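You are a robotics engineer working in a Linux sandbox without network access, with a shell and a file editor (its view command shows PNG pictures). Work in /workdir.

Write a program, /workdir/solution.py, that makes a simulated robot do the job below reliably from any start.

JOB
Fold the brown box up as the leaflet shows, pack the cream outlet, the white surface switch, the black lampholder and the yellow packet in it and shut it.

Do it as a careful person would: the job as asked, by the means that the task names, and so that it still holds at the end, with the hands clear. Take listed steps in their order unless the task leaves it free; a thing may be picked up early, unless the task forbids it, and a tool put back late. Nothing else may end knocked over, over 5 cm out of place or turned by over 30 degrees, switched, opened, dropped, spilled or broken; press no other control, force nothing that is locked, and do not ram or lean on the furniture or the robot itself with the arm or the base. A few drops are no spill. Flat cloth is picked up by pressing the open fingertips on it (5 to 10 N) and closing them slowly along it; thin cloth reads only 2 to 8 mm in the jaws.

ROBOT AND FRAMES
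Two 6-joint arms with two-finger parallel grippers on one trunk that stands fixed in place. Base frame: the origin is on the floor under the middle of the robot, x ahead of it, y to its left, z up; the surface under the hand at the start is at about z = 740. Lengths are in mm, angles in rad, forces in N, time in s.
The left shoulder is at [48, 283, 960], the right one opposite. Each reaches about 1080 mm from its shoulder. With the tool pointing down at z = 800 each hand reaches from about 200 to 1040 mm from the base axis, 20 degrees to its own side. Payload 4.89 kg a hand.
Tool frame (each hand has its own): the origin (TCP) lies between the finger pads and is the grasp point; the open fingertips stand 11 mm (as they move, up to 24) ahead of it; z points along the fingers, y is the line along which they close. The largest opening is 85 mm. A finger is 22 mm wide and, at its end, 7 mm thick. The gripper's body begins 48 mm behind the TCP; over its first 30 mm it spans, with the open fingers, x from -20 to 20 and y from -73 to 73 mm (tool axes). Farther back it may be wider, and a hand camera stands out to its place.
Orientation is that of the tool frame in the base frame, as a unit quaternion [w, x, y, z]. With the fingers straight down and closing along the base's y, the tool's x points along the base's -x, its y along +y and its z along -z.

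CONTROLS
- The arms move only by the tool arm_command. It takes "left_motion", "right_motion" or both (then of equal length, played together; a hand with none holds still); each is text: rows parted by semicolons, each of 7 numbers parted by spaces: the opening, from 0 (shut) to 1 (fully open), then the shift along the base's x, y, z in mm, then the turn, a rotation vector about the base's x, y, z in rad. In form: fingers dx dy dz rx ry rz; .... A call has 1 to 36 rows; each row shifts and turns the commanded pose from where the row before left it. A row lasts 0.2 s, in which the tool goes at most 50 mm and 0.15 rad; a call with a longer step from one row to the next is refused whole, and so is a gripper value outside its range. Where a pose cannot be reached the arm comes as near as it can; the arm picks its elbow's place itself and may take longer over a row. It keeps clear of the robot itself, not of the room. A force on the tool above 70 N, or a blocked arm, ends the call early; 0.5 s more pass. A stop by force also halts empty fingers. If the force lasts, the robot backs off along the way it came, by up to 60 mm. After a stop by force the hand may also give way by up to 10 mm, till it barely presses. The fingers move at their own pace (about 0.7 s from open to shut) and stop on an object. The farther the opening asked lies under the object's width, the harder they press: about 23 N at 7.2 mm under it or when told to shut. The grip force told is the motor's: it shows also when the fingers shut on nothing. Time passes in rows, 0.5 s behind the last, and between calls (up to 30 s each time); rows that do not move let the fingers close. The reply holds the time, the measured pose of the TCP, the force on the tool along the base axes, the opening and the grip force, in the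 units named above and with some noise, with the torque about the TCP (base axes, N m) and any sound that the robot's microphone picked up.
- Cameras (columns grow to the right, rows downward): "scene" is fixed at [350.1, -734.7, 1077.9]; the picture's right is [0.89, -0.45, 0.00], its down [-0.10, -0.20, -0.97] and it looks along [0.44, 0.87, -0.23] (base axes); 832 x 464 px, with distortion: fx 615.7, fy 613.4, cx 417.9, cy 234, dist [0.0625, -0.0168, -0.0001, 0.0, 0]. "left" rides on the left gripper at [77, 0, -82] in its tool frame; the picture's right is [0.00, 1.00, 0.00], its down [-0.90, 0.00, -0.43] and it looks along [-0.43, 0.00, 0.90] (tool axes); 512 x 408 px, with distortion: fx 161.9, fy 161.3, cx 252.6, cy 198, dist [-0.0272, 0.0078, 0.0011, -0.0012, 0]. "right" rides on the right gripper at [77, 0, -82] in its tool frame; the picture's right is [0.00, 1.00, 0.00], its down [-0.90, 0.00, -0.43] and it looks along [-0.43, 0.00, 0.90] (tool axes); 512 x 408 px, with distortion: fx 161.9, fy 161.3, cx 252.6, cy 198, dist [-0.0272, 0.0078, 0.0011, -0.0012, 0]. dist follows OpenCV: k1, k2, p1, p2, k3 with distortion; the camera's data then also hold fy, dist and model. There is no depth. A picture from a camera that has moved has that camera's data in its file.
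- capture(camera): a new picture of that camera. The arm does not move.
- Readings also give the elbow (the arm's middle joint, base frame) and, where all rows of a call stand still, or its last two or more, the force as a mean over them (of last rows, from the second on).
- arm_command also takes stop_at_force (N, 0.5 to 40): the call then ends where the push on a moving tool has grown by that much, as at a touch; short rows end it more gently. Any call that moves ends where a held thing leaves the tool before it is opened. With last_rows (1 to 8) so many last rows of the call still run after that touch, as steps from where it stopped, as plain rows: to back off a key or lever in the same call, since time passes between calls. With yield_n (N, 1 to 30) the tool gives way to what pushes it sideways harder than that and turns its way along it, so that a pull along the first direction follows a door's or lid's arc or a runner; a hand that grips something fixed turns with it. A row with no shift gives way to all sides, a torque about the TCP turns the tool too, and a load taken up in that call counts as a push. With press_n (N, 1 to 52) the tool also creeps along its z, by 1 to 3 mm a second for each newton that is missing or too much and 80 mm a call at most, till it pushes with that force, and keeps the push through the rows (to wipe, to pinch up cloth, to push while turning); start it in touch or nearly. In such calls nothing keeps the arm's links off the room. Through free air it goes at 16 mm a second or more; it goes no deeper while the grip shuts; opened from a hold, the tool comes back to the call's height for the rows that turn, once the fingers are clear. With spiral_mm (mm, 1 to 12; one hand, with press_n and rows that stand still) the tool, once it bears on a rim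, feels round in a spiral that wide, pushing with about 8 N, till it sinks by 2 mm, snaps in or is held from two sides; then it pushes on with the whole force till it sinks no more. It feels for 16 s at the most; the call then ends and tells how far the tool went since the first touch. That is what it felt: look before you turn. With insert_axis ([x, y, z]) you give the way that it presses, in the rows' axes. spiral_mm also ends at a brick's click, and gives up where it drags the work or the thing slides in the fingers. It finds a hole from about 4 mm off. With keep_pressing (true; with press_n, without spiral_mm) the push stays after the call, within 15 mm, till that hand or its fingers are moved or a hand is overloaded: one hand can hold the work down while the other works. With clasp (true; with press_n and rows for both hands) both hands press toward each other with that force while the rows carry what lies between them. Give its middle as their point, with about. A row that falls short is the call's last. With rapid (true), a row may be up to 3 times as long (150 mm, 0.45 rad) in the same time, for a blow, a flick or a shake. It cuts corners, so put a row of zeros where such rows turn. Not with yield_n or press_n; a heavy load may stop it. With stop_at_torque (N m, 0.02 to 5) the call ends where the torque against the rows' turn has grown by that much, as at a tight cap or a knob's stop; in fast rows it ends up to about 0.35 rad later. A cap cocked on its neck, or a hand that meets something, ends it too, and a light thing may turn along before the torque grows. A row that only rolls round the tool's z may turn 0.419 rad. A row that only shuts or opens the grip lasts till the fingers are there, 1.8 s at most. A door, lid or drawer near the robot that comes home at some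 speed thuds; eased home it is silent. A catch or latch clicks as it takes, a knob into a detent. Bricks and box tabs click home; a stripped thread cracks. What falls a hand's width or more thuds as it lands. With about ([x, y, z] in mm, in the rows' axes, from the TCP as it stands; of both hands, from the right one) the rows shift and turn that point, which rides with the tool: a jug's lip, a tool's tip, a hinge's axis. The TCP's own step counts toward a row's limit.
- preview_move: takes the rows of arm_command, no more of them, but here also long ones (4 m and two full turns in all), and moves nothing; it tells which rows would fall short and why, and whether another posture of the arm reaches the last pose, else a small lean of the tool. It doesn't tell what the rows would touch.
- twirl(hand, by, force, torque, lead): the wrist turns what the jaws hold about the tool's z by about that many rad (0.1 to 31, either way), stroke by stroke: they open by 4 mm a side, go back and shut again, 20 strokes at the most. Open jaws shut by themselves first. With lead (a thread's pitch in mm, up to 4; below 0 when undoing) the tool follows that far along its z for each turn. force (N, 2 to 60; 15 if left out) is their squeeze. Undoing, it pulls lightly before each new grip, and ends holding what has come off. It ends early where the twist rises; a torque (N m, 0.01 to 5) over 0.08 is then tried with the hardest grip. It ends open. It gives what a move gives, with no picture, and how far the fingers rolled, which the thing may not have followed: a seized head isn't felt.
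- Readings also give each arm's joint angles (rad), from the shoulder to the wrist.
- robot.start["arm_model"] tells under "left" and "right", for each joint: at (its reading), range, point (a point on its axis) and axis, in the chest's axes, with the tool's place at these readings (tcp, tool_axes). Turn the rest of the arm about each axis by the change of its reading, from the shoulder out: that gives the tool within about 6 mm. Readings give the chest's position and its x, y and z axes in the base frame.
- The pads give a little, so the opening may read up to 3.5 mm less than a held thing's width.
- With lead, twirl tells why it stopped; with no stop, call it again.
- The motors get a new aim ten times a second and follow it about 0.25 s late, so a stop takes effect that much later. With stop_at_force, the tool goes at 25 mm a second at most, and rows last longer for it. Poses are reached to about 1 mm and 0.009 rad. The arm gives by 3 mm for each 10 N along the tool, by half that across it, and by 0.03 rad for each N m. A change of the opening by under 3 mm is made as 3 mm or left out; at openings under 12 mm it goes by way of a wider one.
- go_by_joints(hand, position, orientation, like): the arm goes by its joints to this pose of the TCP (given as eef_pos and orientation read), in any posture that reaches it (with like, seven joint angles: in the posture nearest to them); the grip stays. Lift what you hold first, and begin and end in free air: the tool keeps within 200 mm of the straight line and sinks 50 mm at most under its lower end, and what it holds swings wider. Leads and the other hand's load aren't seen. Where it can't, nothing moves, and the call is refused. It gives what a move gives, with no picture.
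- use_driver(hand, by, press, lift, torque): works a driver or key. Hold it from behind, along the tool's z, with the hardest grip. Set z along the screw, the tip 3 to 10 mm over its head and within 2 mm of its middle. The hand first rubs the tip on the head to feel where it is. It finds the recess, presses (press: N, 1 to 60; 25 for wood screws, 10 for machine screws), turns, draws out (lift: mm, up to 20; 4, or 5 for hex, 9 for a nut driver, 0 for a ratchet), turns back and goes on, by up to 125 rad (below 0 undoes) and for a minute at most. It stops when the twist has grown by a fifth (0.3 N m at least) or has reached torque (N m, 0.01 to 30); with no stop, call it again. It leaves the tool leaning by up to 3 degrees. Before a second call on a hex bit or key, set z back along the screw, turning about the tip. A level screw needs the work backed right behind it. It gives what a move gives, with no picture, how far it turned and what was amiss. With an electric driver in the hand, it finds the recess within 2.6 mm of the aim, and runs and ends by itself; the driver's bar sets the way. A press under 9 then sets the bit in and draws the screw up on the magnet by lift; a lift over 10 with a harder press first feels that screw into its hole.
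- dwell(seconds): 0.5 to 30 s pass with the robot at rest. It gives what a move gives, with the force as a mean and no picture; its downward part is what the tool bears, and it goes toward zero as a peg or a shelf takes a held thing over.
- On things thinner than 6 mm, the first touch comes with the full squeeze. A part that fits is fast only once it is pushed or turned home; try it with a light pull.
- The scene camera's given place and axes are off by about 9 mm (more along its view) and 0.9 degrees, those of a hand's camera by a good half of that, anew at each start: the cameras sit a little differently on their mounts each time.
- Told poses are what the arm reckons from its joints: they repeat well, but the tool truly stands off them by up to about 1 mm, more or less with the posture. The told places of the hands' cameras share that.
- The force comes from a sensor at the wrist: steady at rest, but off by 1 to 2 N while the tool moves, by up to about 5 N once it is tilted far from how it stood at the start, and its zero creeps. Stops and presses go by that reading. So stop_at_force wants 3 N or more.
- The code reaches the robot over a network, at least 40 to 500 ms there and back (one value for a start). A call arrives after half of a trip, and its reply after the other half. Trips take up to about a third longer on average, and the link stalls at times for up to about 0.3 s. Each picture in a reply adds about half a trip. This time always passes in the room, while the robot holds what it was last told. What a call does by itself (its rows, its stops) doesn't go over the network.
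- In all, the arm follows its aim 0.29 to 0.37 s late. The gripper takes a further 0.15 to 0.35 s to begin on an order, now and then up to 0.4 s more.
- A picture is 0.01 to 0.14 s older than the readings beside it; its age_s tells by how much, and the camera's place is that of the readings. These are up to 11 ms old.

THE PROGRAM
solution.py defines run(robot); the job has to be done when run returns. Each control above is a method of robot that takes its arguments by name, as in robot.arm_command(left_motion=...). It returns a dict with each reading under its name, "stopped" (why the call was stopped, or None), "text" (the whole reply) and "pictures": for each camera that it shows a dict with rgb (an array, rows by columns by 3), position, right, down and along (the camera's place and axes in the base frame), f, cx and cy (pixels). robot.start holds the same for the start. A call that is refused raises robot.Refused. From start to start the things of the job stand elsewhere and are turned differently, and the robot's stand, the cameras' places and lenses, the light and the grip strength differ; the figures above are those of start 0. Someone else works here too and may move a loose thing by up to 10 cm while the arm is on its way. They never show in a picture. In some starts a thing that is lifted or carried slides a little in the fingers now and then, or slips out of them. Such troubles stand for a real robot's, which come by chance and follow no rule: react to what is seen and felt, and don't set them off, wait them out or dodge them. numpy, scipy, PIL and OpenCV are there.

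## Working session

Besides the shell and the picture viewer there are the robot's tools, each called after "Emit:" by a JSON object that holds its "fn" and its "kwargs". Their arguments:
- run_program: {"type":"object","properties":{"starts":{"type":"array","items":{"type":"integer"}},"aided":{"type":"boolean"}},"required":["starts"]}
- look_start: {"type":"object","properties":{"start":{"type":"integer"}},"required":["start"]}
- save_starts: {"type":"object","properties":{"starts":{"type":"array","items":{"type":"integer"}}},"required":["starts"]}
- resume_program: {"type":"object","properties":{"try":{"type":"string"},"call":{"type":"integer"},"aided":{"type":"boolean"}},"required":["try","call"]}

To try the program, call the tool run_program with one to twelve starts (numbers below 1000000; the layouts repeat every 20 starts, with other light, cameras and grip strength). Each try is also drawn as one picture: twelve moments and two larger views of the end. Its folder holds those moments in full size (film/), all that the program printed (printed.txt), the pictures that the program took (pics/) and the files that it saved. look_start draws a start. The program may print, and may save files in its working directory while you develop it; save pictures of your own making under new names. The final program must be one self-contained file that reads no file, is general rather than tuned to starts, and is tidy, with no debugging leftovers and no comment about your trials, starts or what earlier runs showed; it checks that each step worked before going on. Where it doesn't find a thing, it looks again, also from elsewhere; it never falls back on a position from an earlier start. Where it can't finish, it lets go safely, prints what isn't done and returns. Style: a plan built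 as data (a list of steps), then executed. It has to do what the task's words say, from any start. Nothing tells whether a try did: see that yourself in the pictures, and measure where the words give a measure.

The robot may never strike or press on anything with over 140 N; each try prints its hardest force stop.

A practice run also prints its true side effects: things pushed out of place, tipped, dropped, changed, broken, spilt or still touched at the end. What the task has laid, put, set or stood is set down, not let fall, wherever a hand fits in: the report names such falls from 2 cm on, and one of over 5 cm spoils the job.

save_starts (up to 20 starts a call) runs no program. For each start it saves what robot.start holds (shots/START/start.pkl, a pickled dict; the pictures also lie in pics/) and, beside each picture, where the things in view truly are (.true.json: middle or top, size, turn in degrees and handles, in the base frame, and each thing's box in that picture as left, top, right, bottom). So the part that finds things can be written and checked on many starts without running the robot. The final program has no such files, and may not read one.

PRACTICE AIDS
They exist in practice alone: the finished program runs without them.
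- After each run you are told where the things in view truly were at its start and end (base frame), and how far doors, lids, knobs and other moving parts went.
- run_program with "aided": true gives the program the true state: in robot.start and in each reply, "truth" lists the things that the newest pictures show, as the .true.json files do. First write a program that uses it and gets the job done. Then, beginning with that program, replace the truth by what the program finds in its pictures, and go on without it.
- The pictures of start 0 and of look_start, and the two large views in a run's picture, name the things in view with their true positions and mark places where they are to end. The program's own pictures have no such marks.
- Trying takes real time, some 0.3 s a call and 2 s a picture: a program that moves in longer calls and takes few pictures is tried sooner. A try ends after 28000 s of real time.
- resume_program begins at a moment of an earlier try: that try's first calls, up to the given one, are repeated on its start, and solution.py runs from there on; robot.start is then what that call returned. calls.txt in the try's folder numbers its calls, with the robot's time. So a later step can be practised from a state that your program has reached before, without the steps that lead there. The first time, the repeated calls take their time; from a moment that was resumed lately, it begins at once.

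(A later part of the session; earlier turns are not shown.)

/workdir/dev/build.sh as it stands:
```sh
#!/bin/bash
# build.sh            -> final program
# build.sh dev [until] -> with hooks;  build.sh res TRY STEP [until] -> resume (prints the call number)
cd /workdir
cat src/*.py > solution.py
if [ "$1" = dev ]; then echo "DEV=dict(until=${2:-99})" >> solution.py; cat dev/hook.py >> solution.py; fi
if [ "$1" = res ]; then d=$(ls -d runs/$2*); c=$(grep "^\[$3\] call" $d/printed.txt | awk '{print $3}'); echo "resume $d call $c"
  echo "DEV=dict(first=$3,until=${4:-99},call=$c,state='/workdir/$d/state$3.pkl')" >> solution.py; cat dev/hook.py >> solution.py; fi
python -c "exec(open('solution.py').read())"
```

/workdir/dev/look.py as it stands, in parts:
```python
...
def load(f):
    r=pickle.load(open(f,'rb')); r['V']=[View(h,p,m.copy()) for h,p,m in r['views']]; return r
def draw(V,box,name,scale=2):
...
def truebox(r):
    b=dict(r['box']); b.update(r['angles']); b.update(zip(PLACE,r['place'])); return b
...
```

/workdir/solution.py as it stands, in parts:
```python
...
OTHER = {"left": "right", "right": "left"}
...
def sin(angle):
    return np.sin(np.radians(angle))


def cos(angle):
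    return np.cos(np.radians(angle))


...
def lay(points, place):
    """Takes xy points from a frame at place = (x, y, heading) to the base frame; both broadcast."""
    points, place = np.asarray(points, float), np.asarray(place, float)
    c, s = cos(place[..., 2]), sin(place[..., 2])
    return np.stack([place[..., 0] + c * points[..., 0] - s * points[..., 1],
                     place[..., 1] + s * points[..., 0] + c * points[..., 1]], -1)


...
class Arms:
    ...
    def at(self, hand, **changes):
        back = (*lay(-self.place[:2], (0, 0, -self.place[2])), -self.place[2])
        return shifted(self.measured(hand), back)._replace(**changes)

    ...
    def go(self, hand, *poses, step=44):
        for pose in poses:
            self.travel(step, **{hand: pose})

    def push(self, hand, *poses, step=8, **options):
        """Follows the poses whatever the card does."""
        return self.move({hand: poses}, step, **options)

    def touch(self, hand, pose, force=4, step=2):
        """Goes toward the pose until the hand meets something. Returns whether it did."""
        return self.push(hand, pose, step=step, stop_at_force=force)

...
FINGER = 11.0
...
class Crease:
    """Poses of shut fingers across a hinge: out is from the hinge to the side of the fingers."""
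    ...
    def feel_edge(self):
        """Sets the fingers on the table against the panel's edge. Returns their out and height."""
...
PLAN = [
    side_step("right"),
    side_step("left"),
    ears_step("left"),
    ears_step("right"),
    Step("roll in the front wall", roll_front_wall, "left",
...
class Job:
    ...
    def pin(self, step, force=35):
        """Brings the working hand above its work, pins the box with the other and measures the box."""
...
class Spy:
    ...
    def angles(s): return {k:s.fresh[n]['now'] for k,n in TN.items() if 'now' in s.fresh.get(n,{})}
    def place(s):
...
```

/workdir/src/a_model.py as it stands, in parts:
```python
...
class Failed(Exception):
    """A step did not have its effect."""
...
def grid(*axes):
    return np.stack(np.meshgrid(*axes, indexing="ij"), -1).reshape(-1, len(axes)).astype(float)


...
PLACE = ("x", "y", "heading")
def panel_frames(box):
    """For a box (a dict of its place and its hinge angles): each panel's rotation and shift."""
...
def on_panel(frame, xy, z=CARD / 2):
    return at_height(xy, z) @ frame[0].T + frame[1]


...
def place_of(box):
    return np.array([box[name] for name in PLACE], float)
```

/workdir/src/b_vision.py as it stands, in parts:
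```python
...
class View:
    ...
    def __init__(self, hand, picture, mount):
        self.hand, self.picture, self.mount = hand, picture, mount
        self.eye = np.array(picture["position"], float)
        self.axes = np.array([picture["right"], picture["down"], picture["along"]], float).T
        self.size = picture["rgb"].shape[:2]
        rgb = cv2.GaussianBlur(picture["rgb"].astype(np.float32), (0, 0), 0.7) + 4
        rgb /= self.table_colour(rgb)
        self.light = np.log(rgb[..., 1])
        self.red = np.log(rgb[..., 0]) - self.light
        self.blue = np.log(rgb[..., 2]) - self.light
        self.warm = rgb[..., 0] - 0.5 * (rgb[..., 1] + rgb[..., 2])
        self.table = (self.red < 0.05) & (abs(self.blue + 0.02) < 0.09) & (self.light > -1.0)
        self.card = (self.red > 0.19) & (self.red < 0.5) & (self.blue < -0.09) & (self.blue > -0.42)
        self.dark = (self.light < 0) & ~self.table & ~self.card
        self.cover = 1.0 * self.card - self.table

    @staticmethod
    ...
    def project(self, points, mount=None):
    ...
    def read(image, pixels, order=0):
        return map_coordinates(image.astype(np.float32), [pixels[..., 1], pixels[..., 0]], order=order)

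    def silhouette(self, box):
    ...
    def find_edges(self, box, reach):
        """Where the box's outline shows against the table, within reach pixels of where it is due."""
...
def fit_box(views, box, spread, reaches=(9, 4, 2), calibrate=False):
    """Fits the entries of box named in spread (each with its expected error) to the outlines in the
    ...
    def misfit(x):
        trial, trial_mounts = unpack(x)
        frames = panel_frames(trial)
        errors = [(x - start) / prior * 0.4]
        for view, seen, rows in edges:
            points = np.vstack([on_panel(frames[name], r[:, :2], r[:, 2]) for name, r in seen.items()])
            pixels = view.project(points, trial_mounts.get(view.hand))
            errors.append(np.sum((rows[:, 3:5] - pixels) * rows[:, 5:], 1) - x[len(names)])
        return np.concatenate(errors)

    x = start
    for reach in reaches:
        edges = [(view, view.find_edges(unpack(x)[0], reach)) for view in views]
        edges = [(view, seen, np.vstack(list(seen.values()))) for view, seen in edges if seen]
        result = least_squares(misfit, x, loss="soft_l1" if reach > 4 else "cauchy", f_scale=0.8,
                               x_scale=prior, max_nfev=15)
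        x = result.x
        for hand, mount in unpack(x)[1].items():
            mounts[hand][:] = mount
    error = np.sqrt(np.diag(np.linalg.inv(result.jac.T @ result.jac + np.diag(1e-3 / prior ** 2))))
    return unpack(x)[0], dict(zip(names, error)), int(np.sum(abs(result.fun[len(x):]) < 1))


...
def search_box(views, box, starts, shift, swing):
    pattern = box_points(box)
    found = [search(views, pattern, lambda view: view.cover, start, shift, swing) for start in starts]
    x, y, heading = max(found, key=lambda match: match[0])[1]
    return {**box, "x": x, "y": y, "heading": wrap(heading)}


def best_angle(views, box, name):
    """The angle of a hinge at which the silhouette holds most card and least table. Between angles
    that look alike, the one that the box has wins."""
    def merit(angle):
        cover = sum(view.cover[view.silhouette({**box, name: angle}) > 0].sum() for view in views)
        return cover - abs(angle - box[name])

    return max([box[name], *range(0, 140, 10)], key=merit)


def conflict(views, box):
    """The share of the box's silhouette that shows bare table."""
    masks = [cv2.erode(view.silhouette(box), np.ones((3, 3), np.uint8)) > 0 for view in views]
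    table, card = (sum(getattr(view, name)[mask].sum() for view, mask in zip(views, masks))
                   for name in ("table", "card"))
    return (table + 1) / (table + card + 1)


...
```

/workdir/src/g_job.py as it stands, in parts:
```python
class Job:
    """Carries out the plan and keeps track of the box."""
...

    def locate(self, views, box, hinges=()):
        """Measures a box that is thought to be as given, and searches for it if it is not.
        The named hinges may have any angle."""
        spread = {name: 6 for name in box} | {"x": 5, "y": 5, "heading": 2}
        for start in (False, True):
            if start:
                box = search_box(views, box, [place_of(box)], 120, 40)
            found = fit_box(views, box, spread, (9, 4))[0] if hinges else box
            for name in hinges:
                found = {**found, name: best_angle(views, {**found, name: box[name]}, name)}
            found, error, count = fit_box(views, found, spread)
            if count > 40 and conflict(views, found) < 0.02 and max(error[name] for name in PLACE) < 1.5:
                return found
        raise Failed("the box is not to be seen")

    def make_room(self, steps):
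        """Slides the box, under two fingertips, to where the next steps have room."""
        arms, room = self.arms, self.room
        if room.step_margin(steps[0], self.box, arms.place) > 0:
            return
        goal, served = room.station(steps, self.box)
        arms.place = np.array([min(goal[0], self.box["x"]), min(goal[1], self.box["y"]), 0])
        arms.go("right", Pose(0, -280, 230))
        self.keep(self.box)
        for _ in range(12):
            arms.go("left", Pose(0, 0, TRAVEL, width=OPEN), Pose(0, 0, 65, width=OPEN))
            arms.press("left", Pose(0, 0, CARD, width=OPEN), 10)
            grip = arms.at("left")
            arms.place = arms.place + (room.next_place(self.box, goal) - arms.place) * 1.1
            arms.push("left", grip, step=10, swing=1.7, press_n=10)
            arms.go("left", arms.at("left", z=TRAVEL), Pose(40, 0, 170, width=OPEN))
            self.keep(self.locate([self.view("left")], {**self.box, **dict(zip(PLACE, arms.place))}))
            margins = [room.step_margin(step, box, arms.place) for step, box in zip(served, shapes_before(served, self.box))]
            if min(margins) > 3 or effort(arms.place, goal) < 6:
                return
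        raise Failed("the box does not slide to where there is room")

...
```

View /tmp/a.png

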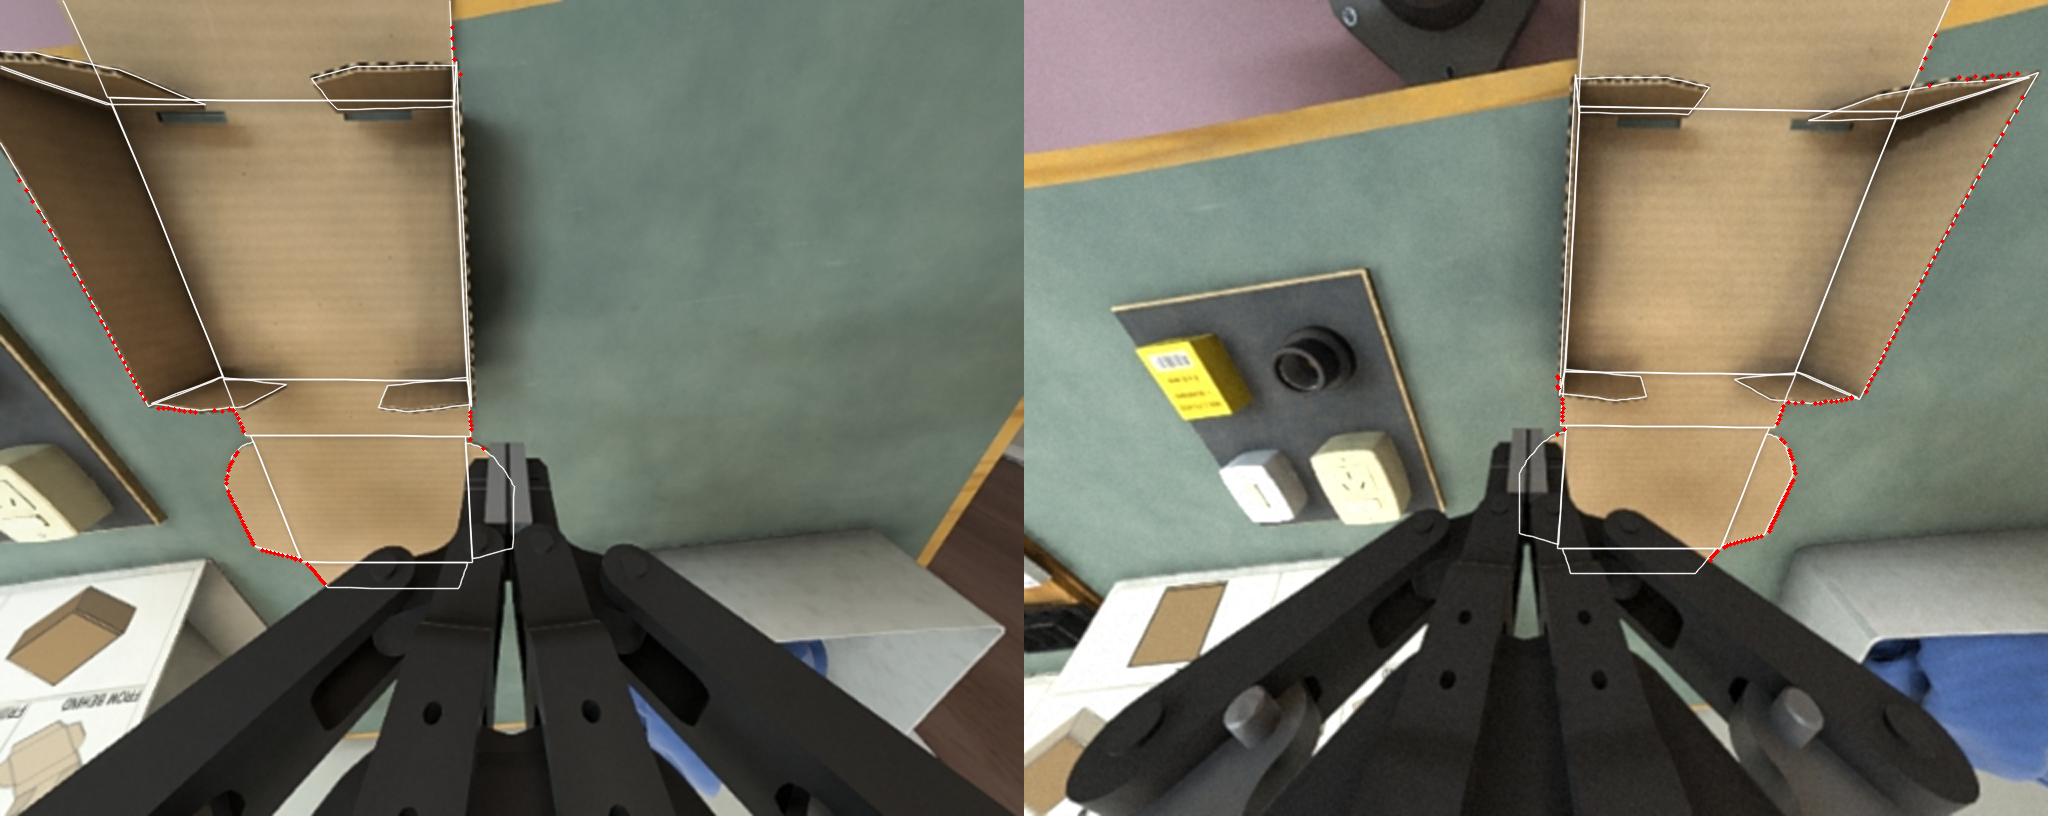

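View /tmp/b.png

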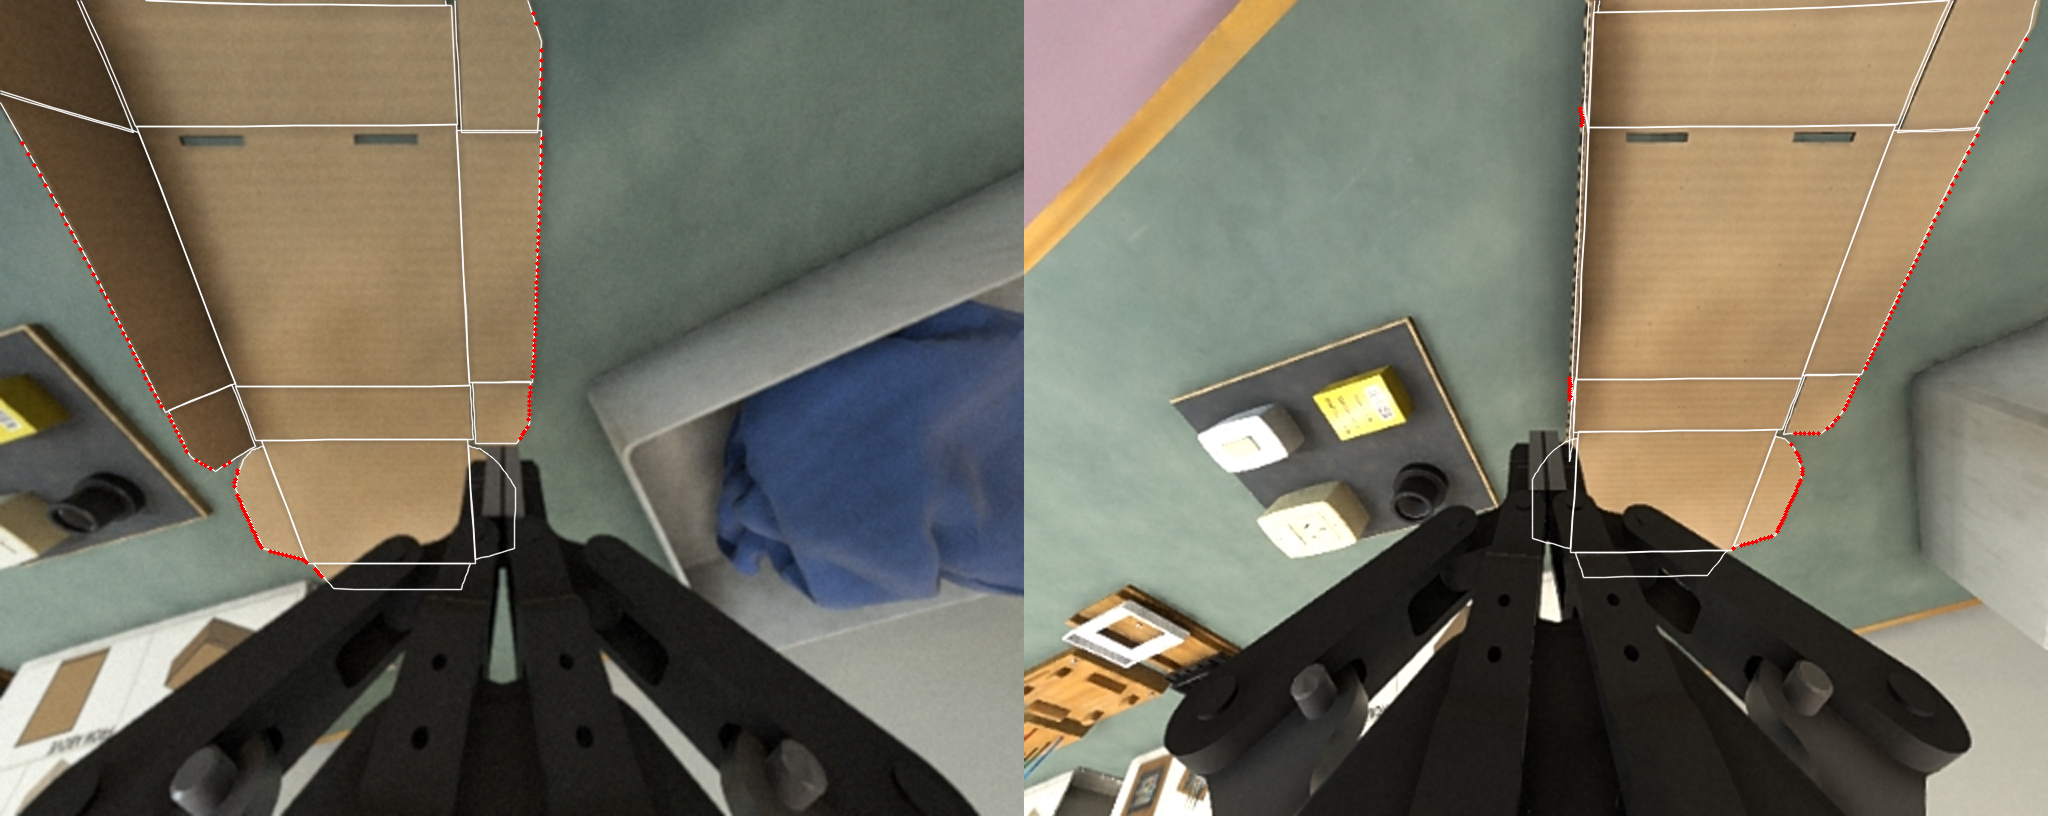

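View /tmp/c.png

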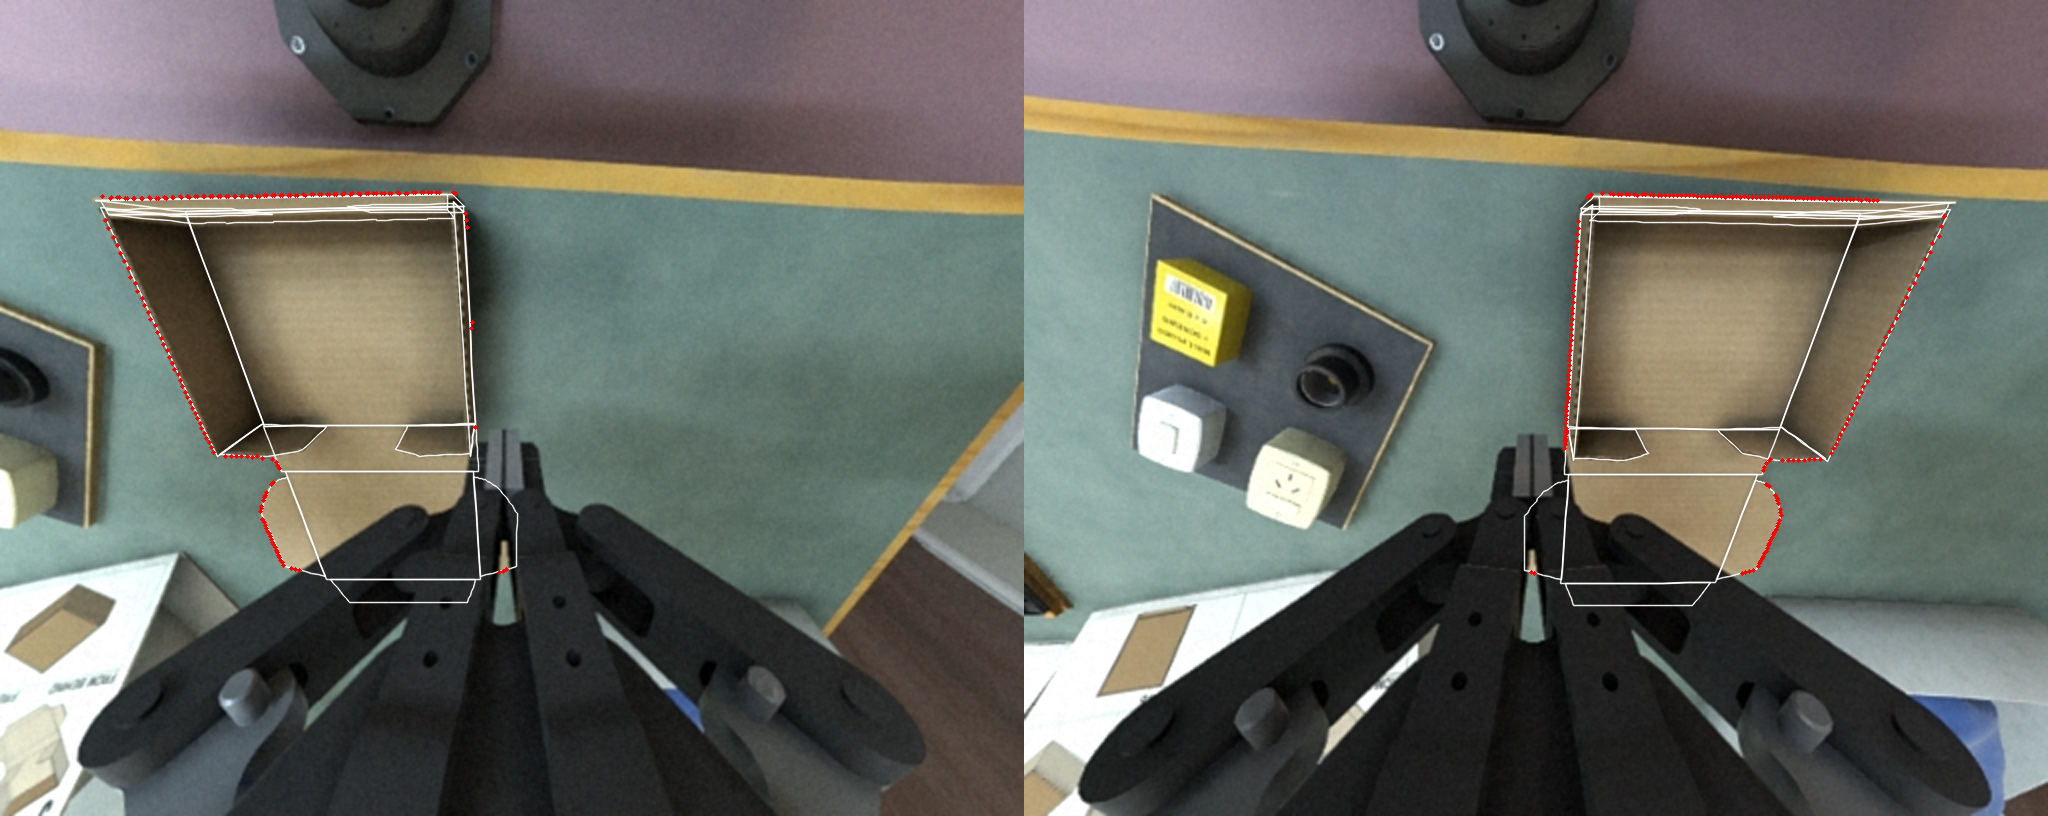

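```bash
cd /workdir && cat > /tmp/d1.py <<'EOF'
exec(open('/workdir/dev/look.py').read().split("if __name__")[0])
def show(b): return ' '.join(f'{k}={v:.1f}' for k,v in b.items())
r=load('runs/041_start9/look0100.pkl'); V=r['V']; tb=truebox(r); print(V[0].mount,V[1].mount)
for start in (tb,):
    b={k:start[k] for k in r['box']}
    spread = {name: 6 for name in b} | {"x": 5, "y": 5, "heading": 2}
    for re_ in [(2,),(4,2),(9,4,2)]:
        f,e,c=fit_box(V,b,spread,re_); print(re_,show(f),c,show(e))
    for v in V:
        fr=panel_frames(b)
        for n,rows in v.find_edges(b,4).items():
            px=v.project(on_panel(fr[n],rows[:,:2],rows[:,2])); d=np.sum((rows[:,3:5]-px)*rows[:,5:],1); print(v.hand,n,len(d),d[::max(1,len(d)//12)])
r=load('runs/041_start2/look0269.pkl'); V=r['V']; box=r['box']; hinges=r['hinges']
spread = {name: 6 for name in box} | {"x": 5, "y": 5, "heading": 2}
found = fit_box(V, box, spread, (9, 4))[0]; print(show(found))
for name in hinges:
    found = {**found, name: best_angle(V, {**found, name: box[name]}, name)}; print(name,found[name])
f,e,c=fit_box(V,found,spread); print(show(f),c,show(e),conflict(V,f))
r=load('runs/041_start0/look0263.pkl'); v=r['V'][0]
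for n,(x,y) in dict(rim=(500,8),floor=(20,15),base=(300,250),shade=(130,200),ear=(380,80),lid=(350,500)).items(): print(n,[round(float(a[y//2,x//2]),2) for a in (v.red,v.blue,v.light)])
v=r['V'][1]
for n,(x,y) in dict(rim=(200,140),rim2=(400,100),floor=(100,50),base=(700,250),shade=(960,200)).items(): print(n,[round(float(a[y//2,x//2]),2) for a in (v.red,v.blue,v.light)])
EOF
python /tmp/d1.py
```

```text
[ 0.6 -1.9  2.9  0.2  0.5 -0.1  0.2] [-5.3  1.2 -5.1  0.   0.   0.3 -0. ]
(2,) x=687.1 y=153.7 heading=-29.3 right side=78.5 left side=-0.5 253 x=0.4 y=0.3 heading=0.1 right side=0.6 left side=0.3
(4, 2) x=687.0 y=153.7 heading=-29.3 right side=78.5 left side=-0.5 256 x=0.4 y=0.3 heading=0.1 right side=0.6 left side=0.3
(9, 4, 2) x=687.0 y=153.8 heading=-29.3 right side=78.5 left side=-0.5 255 x=0.4 y=0.3 heading=0.1 right side=0.6 left side=0.3
left right side 35 [-0.3 -0.   0.1 -0.1 -0.1  0.  -0.1 -0.1 -0.  -0.1 -0.   0.2  0.3  0.1  0.2 -0.1 -0.2 -0.5]
left right back ear 14 [-0.5 -0.5 -0.2 -0.1 -0.  -0.1 -0.  -0.1 -0.  -0.1  0.  -0.1  0.   0.2]
left lid 2 [0.2 0.9]
left flap 4 [0.  0.2 0.1 0.2]
left left back ear 12 [ 0.1  0.  -0.1 -0.2 -0.1 -0.1 -0.2 -0.5 -0.1 -0.1 -0.1 -0.1]
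left left side 38 [0.5 0.6 0.3 0.2 0.2 0.1 0.2 0.2 0.3 0.4 0.2 0.2 0.1]
left right wing 32 [-0.1 -0.1 -0.1 -0.1 -0.1  0.3  0.2  0.2  0.3  0.2  0.2  0.4  0.1  0.2  0.5  0.4]
left left front ear 10 [0.3 0.3 0.2 0.4 0.5 0.5 0.6 0.5 0.6 0.6]
right right back ear 10 [0.1 0.2 0.7 1.2 1.3 1.2 1.5 2.  2.4 2.5]
right right front ear 7 [1.7 1.  0.6 0.5 0.6 1.  0.8]
right lid 1 [-0.2]
right left wing 35 [ 0.3  0.3  0.3  0.1 -0.2 -0.3 -0.3 -0.1 -0.3 -0.3 -0.2 -0.3 -0.4 -0.5 -0.5 -0.3 -0.3 -0.3]
right left back ear 18 [-0.1 -0.1 -0.1 -0.2 -0.1 -0.1 -0.2 -0.2 -0.4 -0.5  0.2 -0.5 -0.6 -0.5 -0.5 -0.6 -0.6 -0.7]
right left side 38 [-0.1  0.   0.  -0.1  0.  -0.1  0.1 -0.1  0.1 -0.1  0.  -0.1 -0.2]
right left front ear 8 [-0.3 -0.1 -0.1 -0.1 -0.   0.  -0.1 -0.1]
x=544.4 y=156.5 heading=2.9 right side=90.4 left side=90.3 left front ear=90.6 left back ear=88.1 right front ear=85.4 right back ear=85.7 front wall=90.8 wall top=26.7 inner wall=93.1
front wall 20
wall top 30
inner wall 90
left side 90
right side 90
x=544.4 y=156.4 heading=2.9 right side=90.4 left side=90.1 left front ear=86.1 left back ear=87.8 right front ear=83.7 right back ear=85.5 front wall=-6.9 wall top=52.2 inner wall=95.2 257 x=0.6 y=0.3 heading=0.1 right side=0.4 left side=0.6 left front ear=1.7 left back ear=2.4 right front ear=2.0 right back ear=2.3 front wall=4.7 wall top=17.9 inner wall=19.5 0.029368997053533845
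rim [0.32, -0.44, 0.24]
floor [0.28, 0.16, 0.12]
base [0.28, -0.17, 0.22]
shade [0.4, -0.33, -0.8]
ear [0.38, -0.31, -0.52]
lid [0.32, -0.26, 0.13]
rim [0.37, -0.48, 0.01]
rim2 [0.34, -0.55, 0.18]
floor [0.27, 0.13, 0.09]
base [0.28, -0.2, 0.17]
shade [-0.02, -0.02, -0.15]
```

```bash
cd /workdir && cat > dev/x1.py <<'EOF'

def exp(job, step):
    arms, hand, S = job.arms, step.hand, job.robot
    (name, fold), = step.folds.items(); L=48.8
    c = Crease(job, step, name, L); job.pin(step); S.capture(camera=hand)
    def say(tag):
        p=arms.at(hand); f=np.array(arms.reading[hand+'_ft_force'],float); f[:2]=lay(f[:2],(0,0,-arms.place[2])); g=np.array(arms.reading[OTHER[hand]+'_ft_force'],float); g[:2]=lay(g[:2],(0,0,-arms.place[2]))
        S.capture(camera=hand); print(f"{tag} y{p.y:.1f} z{p.z:.1f} f{f} g{g} a{S.angles().get(name)} hold y{arms.at(OTHER[hand]).y:.1f}")
    inward=[*lay(-c.out,(0,0,arms.place[2])),0]
    out=lambda:(arms.at(hand)[:2]-c.foot)@c.out-FINGER
    for k in range(2):
        edge,z=c.feel_edge(); say('old touch')
        W=lambda a,b:c(edge-b-L*(1-cos(a)),z+L*sin(a))
        arms.push(hand,W(0,5.5),W(0,5.5),step=5,still=2); say('  bite')
        arms.push(hand,W(4,5.5),W(9,5.5),step=5,still=2); say('  up9')
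        arms.push(hand,W(9,-6),step=5)
    for k,(n,keep) in enumerate([(12,True),(12,False),(18,True)]):
        arms.go(hand,c(L+5,10)); arms.touch(hand,c(L+5,-4)); z=arms.at(hand).z
        arms.push(hand,arms.at(hand),still=2,press_n=n,insert_axis=inward); say(f'press {n}'); edge=out()
        W=lambda a,b:c(edge-b-L*(1-cos(a)),z+L*sin(a))
        arms.push(hand,W(4,0),W(9,0),step=2.5,still=2,**(dict(press_n=n,insert_axis=inward) if keep else {})); say('  up9')
        arms.push(hand,W(9,-8),step=5)
    arms.go(hand,c(L+5,10)); arms.touch(hand,c(L+5,-4)); z=arms.at(hand).z
    arms.push(hand,arms.at(hand),still=2,press_n=14,insert_axis=inward); say(f'press 14'); edge=out()
    W=lambda a,b:c(edge-b-L*(1-cos(a)),z+L*sin(a))
    arms.push(hand,*[W(a,0) for a in range(3,25,3)],step=5,press_n=14,insert_axis=inward); say('  up24')
    raise SystemExit
PLAN[1]=PLAN[1]._replace(action=exp)
_r2=run
def run(robot):
    try: _r2(robot)
    except SystemExit: pass
EOF
dev/build.sh res 041_start9 1 && cat dev/x1.py >> solution.py
```

```text
resume runs/041_start9 call 76
```

Emit:
{"fn": "resume_program", "kwargs": {"try": "041_start9", "call": 76, "aided": true}}

```text
start 9: the program ran to its end; ended at 268 s after 59 calls; force stops 0; side effects: set box is still touched; set box left side is still touched; picture: runs/042_start9/film.png
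truly, at the start (base frame, mm): brown box middle [683.0, 150.0, 741.0], turned -120.0 degrees; cream outlet middle [712.0, -235.0, 765.0], turned 168.0 degrees; brown box inside top [685.0, 150.0, 743.0], turned -120.0 degrees; white surface switch middle [622.0, -216.0, 763.0], turned 168.0 degrees; black lampholder middle [734.0, -133.0, 766.0], turned 168.0 degrees; yellow packet middle [644.0, -113.0, 761.0], turned 168.0 degrees; brown box front wall middle [591.0, 203.0, 741.0], turned to -0.0 degrees (shut 90.0, open 0.0); brown box left front ear middle [648.0, 305.0, 741.0], turned to -0.0 degrees (shut 90.0, open 0.0); brown box wall top middle [567.0, 217.0, 741.0], turned to -0.0 degrees (shut 90.0, open 0.0); brown box inner wall middle [543.0, 231.0, 741.0], turned to -0.0 degrees (shut 90.0, open 0.0); brown box left side middle [741.0, 251.0, 741.0], turned to 0.0 degrees (shut 90.0, open 0.0); small black board middle [678.0, -177.0, 745.0], turned 168.0 degrees; brown box right front ear middle [532.0, 104.0, 741.0], turned to -0.0 degrees (shut 90.0, open 0.0); brown box right side middle [625.0, 50.0, 741.0], turned to 0.0 degrees (shut 90.0, open 0.0); brown box left back ear middle [833.0, 198.0, 741.0], turned to 0.0 degrees (shut 90.0, open 0.0); brown box back wall middle [776.0, 97.0, 741.0], turned to -0.0 degrees (shut 90.0, open 0.0)
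truly, at the end (base frame, mm): brown box middle [687.0, 152.0, 741.0], turned -120.0 degrees; cream outlet middle [712.0, -235.0, 765.0], turned 168.0 degrees; brown box inside top [689.0, 151.0, 743.0], turned -120.0 degrees; white surface switch middle [622.0, -216.0, 763.0], turned 168.0 degrees; black lampholder middle [734.0, -133.0, 766.0], turned 168.0 degrees; yellow packet middle [644.0, -113.0, 761.0], turned 168.0 degrees; brown box right side middle [639.0, 69.0, 766.0], turned to 78.6 degrees (shut 90.0, open 0.0); brown box left side middle [744.0, 251.0, 751.0], turned to 23.1 degrees (shut 90.0, open 0.0); brown box right front ear middle [546.0, 122.0, 766.0], turned to 0.0 degrees (shut 90.0, open 0.0); brown box right back ear middle [731.0, 16.0, 765.0], turned to 0.0 degrees (shut 90.0, open 0.0); brown box left front ear middle [651.0, 305.0, 751.0], turned to 0.0 degrees (shut 90.0, open 0.0); brown box left back ear middle [836.0, 198.0, 751.0], turned to 0.0 degrees (shut 90.0, open 0.0); brown box front wall middle [595.0, 205.0, 742.0], turned to 0.0 degrees (shut 90.0, open 0.0); brown box back wall middle [780.0, 99.0, 741.0], turned to 0.0 degrees (shut 90.0, open 0.0); brown box wall top middle [571.0, 219.0, 742.0], turned to -0.0 degrees (shut 90.0, open 0.0); brown box inner wall middle [547.0, 233.0, 742.0], turned to -0.0 degrees (shut 90.0, open 0.0)
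truly, parts that move: brown box front wall turns from 90 (shut) to 0 (open) degrees: -0 at the start, -0 to 0.1 on the way, 0 at the end; brown box left front ear turns from 90 (shut) to 0 (open) degrees: -0 at the start, -0 to -0 on the way, 0 at the end; brown box wall top turns from 90 (shut) to 0 (open) degrees: -0 at the start, -0 to -0 on the way, -0 at the end; brown box inner wall turns from 90 (shut) to 0 (open) degrees: -0 at the start, -0 to -0 on the way, -0 at the end; brown box left side turns from 90 (shut) to 0 (open) degrees: 0 at the start, 0 to 23.1 on the way, 23.1 at the end; brown box right front ear turns from 90 (shut) to 0 (open) degrees: -0 at the start, -0 to -0 on the way, 0 at the end; brown box right side turns from 90 (shut) to 0 (open) degrees: 0 at the start, 0 to 132.5 on the way, 78.6 at the end; brown box left back ear turns from 90 (shut) to 0 (open) degrees: 0 at the start, 0 to 0 on the way, 0 at the end
[1] call 78 185s margin 7
old touch y151.9 z0.0 f[-0.4 -0.2  1.9] g[-2.3 -7.1 34.7] a0.0 hold y-56.4
  bite y151.9 z0.9 f[ 2.3 13.6  0. ] g[-2.3 -7.6 34.8] a0.6 hold y-56.3
  up9 y151.1 z7.6 f[ 1.6 11.8 -0.9] g[-2.4 -8.1 34.5] a8.7 hold y-56.3
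old touch y152.4 z0.0 f[-1.2  0.6  0.9] g[-1.1 -7.5 34.6] a0.6 hold y-55.8
  bite y152.2 z0.1 f[-1.  13.1 -0.1] g[-1.4 -7.2 35.7] a0.7 hold y-55.9
  up9 y151.2 z8.1 f[ 0.7 13.  -1.4] g[-1.6 -7.8 36. ] a10.0 hold y-56.0
press 12 y152.3 z0.4 f[-0.1 15.4 -0.7] g[-1.4 -7.2 36. ] a0.2 hold y-55.8
  up9 y151.7 z7.2 f[-1.1  9.8 -1. ] g[-1.6 -7.8 35.8] a8.5 hold y-55.9
press 12 y152.4 z0.2 f[ 0.5 15.   0.1] g[-1.4 -7.1 36. ] a0.6 hold y-55.7
  up9 y151.4 z7.7 f[ 0.4 15.7 -0.5] g[-1.2 -7.7 35.8] a9.4 hold y-55.9
press 18 y152.2 z0.9 f[ 0.9 21.2  0.4] g[-1.6 -7.6 36.2] a0.8 hold y-55.8
  up9 y151.3 z7.3 f[ 2.  17.1 -0.3] g[-1.4 -8.1 36.4] a9.0 hold y-56.0
press 14 y152.1 z0.9 f[ 0.4 17.3 -0.5] g[-0.7 -7.4 34.8] a1.2 hold y-55.9
  up24 y148.2 z18.8 f[ 0.4 11.7 -0.1] g[-0.9 -7.3 35. ] a23.0 hold y-55.9
```

```bash
cd /workdir
python - <<'EOF'
import re
p='/workdir/src/b_vision.py'; s=open(p).read()
s=s.replace('''        self.card = (self.red > 0.19) & (self.red < 0.5) & (self.blue < -0.09) & (self.blue > -0.42)
        self.dark = (self.light < 0) & ~self.table & ~self.card
        self.cover = 1.0 * self.card - self.table
''','''        self.card = (self.red > 0.19) & (self.red < 0.5) & (self.blue < -0.09) & (self.blue > -1.15 * self.red)
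        self.dark = (self.light < 0) & ~self.table & ~self.card
        self.cover = np.where(self.card, 1.0, -1.0 * (self.table | (self.light > -0.3)))
''')
s=s.replace('''        errors = [(x - start) / prior * 0.4]
        for view, seen, rows in edges:
            points = np.vstack([on_panel(frames[name], r[:, :2], r[:, 2]) for name, r in seen.items()])
            pixels = view.project(points, trial_mounts.get(view.hand))
            errors.append(np.sum((rows[:, 3:5] - pixels) * rows[:, 5:], 1) - x[len(names)])
        return np.concatenate(errors)
''','''        errors = [(x - start) / prior * 0.6]
        for view, seen, rows in edges:
            points = np.vstack([on_panel(frames[name], r[:, :2], r[:, 2]) for name, r in seen.items()])
            pixels = view.project(points, trial_mounts.get(view.hand))
            off = np.sum((rows[:, 3:5] - pixels) * rows[:, 5:], 1) - x[len(names)]
            errors.append(np.sign(off) * soft * np.sqrt(np.log1p((off / soft) ** 2)))
        return np.concatenate(errors)
''')
s=s.replace('''        result = least_squares(misfit, x, loss="soft_l1" if reach > 4 else "cauchy", f_scale=0.8,
                               x_scale=prior, max_nfev=15)
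''','''        soft = reach / 3
        result = least_squares(misfit, x, x_scale=prior, max_nfev=15)
''')
s=s.replace("int(np.sum(abs(result.fun[len(x):]) < 1))","int(np.sum(abs(result.fun[len(x):]) < 0.75))")
a=s.index('def best_angle'); b=s.index('def conflict')
s=s[:a]+'''def best_angles(views, box, names):
    """The box with the named hinges set so that its silhouette holds most card and least else.
    Between shapes that look alike, the one nearest to the given box wins."""
    def merit(shape):
        cover = sum(view.cover[view.silhouette(shape) > 0].sum() for view in views)
        return cover - 2 * sum(abs(shape[name] - box[name]) for name in names)

    choices = [[box[name], *range(0, 121, 10 * len(names))] for name in names]
    return max(({**box, **dict(zip(names, angles))} for angles in grid(*choices)), key=merit)


'''+s[b:]
open(p,'w').write(s)
p='/workdir/src/g_job.py'; s=open(p).read()
a=s.index('    def locate'); b=s.index('    def make_room')
s=s[:a]+'''    def locate(self, views, box, hinges=()):
        """Measures the place of a box that is thought to be as given, and searches for it if it is
        not there. The named hinges may have any angle and are measured too."""
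        spread = {name: 15 if name in hinges else 4 for name in box} | {"x": 8, "y": 8, "heading": 3}
        for lost in (False, True):
            found = box = search_box(views, box, [place_of(box)], 120, 40) if lost else box
            if hinges:
                found = best_angles(views, box, hinges)
                rough = fit_box(views, found, spread, (9, 4))[0]
                found = best_angles(views, box | {name: rough[name] for name in PLACE}, hinges)
            found, error, count = fit_box(views, found, spread)
            if count > 40 and conflict(views, found) < 0.02 and max(error[name] for name in PLACE) < 2:
                return box | {name: found[name] for name in (*PLACE, *hinges)}
        raise Failed("the box is not to be seen")

'''+s[b:]
open(p,'w').write(s)
EOF
cat > dev/t6.py <<'EOF'
"""re-runs locate on all saved looks of the given tries"""
exec(open('/workdir/dev/look.py').read().split("if __name__")[0])
import time
SH={'front wall':'F','wall top':'T','inner wall':'I','left side':'Ls','right side':'Rs','left front ear':'Lf','right front ear':'Rf','left back ear':'Lb','right back ear':'Rb','back wall':'B','lid':'lid','left wing':'Lw','right wing':'Rw','flap':'fl','bottom':'tip'}
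E=[];rng=np.random.default_rng(0)
for f in sorted(sum((glob.glob(f'/workdir/runs/{t}*/look*.pkl') for t in sys.argv[1:]),[])):
    r=load(f)
    if r['place'] is None: continue
    A=r['angles']; H=[h for h in r['hinges'] if not('front wall' in r['hinges'] and 'side' in h)]
    box={k:(v if k in r['hinges'] or k not in A else A[k]+rng.normal()*2) for k,v in r['box'].items()}
    t=time.time()
    try: b=Job.locate(None,r['V'],box,H)
    except Failed as e: print(f[14:],'FAILED'); continue
    e=place_of(b)-r['place']; e[:2]=lay(e[:2],(0,0,-r['place'][2])); E.append([*e,len(H)>0])
    bad=[k for k in H if k in A and abs(A[k]-b[k])>5]
    if abs(e[:2]).max()>1.8 or bad: print(f[14:],e,' '.join(f'{SH[k]}{b[k]:.0f}/{A.get(k,np.nan):.0f}' for k in H),f'{time.time()-t:.1f}s')
E=np.array(E)
for k in (0,1): print(k,(E[:,3]==k).sum(),'mean',E[E[:,3]==k,:3].mean(0).round(2).tolist(),'sd',E[E[:,3]==k,:3].std(0).round(2).tolist())
EOF
time python dev/t6.py 041
```

```text
041_start0/look0077.pkl [-0.8 -2.1  0.6] Ls78/80 0.4s
041_start0/look0109.pkl [ 2.1 -0.1  0.5]  0.2s
041_start0/look0134.pkl [2.4 0.1 0.2]  0.2s
041_start0/look0183.pkl [2.3 0.1 0.4]  0.2s
041_start0/look0240.pkl [2.7 0.5 0.2]  0.2s
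041_start0/look0263.pkl [0.4 0.5 0.2] Rf85/92 Rb89/88 1.2s
041_start0/look0295.pkl [0.5 0.3 0.2] Rf85/92 Rb92/91 1.1s
041_start0/look0304.pkl [2.  0.8 0.1]  0.2s
041_start0/look0327.pkl [ 0.7 -2.8  1. ] Rf86/93 Rb94/91 1.2s
041_start16/look0146.pkl [-2.3 -1.5  0.2] Ls1/0 0.5s
041_start16/look0192.pkl [2.4 0.  0.1]  0.2s
041_start16/look0240.pkl [-0.1  0.4  0. ] Lf113/93 Lb86/86 1.2s
041_start16/look0365.pkl [ 0.1  0.2 -0.2] F4/3 T18/26 I5/nan 3.0s
041_start16/look0407.pkl [0.6 0.1 0. ] F5/3 T17/26 I6/nan 2.9s
041_start16/look0449.pkl [ 0.3  0.3 -0. ] F4/3 T18/26 I5/nan 3.0s
041_start2/look0121.pkl [-1.3 -2.9  0.3] Ls78/80 0.4s
041_start2/look0269.pkl [-7.3 -0.5 -0. ] F162/89 T90/88 I90/91 3.1s
041_start9/look0075.pkl [-3.  -1.7  0.3] Rs83/79 0.5s
0 42 mean [0.45, 0.04, 0.08] sd [1.0, 0.51, 0.21]
1 37 mean [-0.5, -0.21, 0.05] sd [1.37, 0.88, 0.28]
real	0m48.587s
user	0m48.444s
sys	0m0.154s
```

```bash
cd /workdir && cat > /tmp/d2.py <<'EOF'
exec(open('/workdir/dev/look.py').read().split("if __name__")[0])
for f in sys.argv[1:]:
    r=load(f); V=r['V']; b=truebox(r); print(f,[v.mount for v in V])
    for v in V:
        fr=panel_frames(b)
        for n,rows in v.find_edges(b,4).items():
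            px=v.project(on_panel(fr[n],rows[:,:2],rows[:,2])); d=np.sum((rows[:,3:5]-px)*rows[:,5:],1); print(v.hand,n,len(d),d[::max(1,len(d)//10)])
draw(V,b,'/tmp/a.png')
EOF
python /tmp/d2.py runs/041_start9/look0075.pkl runs/041_start0/look0134.pkl
```

```text
runs/041_start9/look0075.pkl [array([ 0.6, -1.9,  2.9,  0.2,  0.5, -0.1,  0.2]), array([-5.3,  1.2, -5.1,  0. ,  0. ,  0.3, -0. ])]
left left front ear 11 [-0.1 -0.3 -0.3 -0.4 -0.1 -0.1 -0.2 -0.1 -0.1 -0.   0.1]
left left side 38 [ 0.1  0.1 -0.   0.   0.2  0.2  0.2  0.5  0.4  0.4  0.4  0.2  0.4]
left left back ear 12 [0.4 0.3 0.4 0.3 0.3 0.2 0.2 0.2 0.2 0.1 0.2 0.1]
left lid 3 [ 0.9 -0.2  1.2]
left flap 3 [-0.2 -0.2 -0.3]
left right side 35 [-0.5  0.  -0.1 -0.1  0.1 -0.2 -0.1 -0.1  0.5  0.2  0.4  0.6]
left right back ear 14 [ 0.5  0.5 -0.1 -0.1 -0.1  0.  -0.3 -0.3 -0.1 -0.3 -0.5 -0.4 -0.1  0.1]
left right wing 33 [ 0.   0.1  0.1 -0.5 -0.3 -0.4 -0.2 -0.2 -0.2 -0.5 -0.3]
right right front ear 7 [1.4 0.9 0.8 0.7 0.8 1.  0.4]
right left front ear 11 [-0.1 -0.1 -0.1 -0.7 -0.7 -0.7 -0.6 -0.6 -0.6 -0.6 -0.5]
right left side 38 [-0.5 -0.3 -0.1 -0.1 -0.   0.1 -0.  -0.1  0.1  0.2  0.1  0.2  0.1]
right left back ear 17 [ 0.1  0.2  0.2  0.2  0.2  0.2  0.2  0.2  0.3 -0.2 -0.2 -0.1 -0.9 -0.9 -1.  -1.  -0.9]
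right lid 2 [1.  0.6]
right left wing 35 [ 1.1  1.3  0.9  0.3  0.4  0.5  0.3  0.5  0.5 -0.5 -0.3 -0.4]
right right back ear 10 [-0.7 -0.5 -0.1  0.1  0.1  0.3  0.6  1.2  1.6  1.6]
runs/041_start0/look0134.pkl [array([-1.1, -0.9, 13.7, -0.3,  0.4,  0.2, -0.2]), array([ 2.3,  1.1, -0. , -1. , -0.1, -0.2,  0. ])]
left right front ear 6 [0.5 0.5 0.5 0.5 0.9 4.3]
left left side 5 [-0.4 -0.3 -0.4  0.3  0.6]
left bottom 4 [0.1 0.4 0.6 2. ]
left left front ear 5 [1.6 1.  0.4 0.4 0.2]
left left wing 36 [-0.6 -0.5 -0.4  0.2  0.7  0.7  0.8  0.8  0.9  0.4  0.5  0.5]
left flap 20 [0.6 0.7 0.7 0.6 0.6 0.6 0.7 0.8 0.7 0.6]
left right side 9 [1.  0.7 0.6 0.4 0.5 0.4 0.5 0.4 0.5]
left back wall 4 [2.1 2.  2.5 2.5]
left front wall 6 [0.2 0.3 0.2 0.2 0.2 0.1]
right bottom 39 [-0.   0.2  0.4  0.6  0.4  0.5  0.1  0.   0.6  0.9  1.   1.1  0.7]
right left back ear 10 [-0.7 -0.5 -0.6 -0.5 -1.8 -1.6 -1.6 -1.5 -1.6 -1.6]
right lid 2 [1.4 0.8]
right left wing 8 [0.2 0.4 0.5 0.5 0.5 0.5 0.2 0.2]
right right side 39 [-0.7  0.  -0.1  0.1 -0.2 -0.5 -0.5 -0.6 -0.6 -0.6 -0.8 -0.8 -1.2]
right right back ear 13 [-1.2 -1.1 -1.  -1.3 -0.9 -1.3 -1.  -1.2 -1.1 -1.  -1.1 -1.3 -1.5]
right back wall 11 [-0.2 -0.2 -0.5 -0.6 -0.6 -0.9 -0.6 -1.1 -1.  -1.1 -1.6]
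right right wing 4 [-3.5 -3.8 -3.2 -3.2]
```

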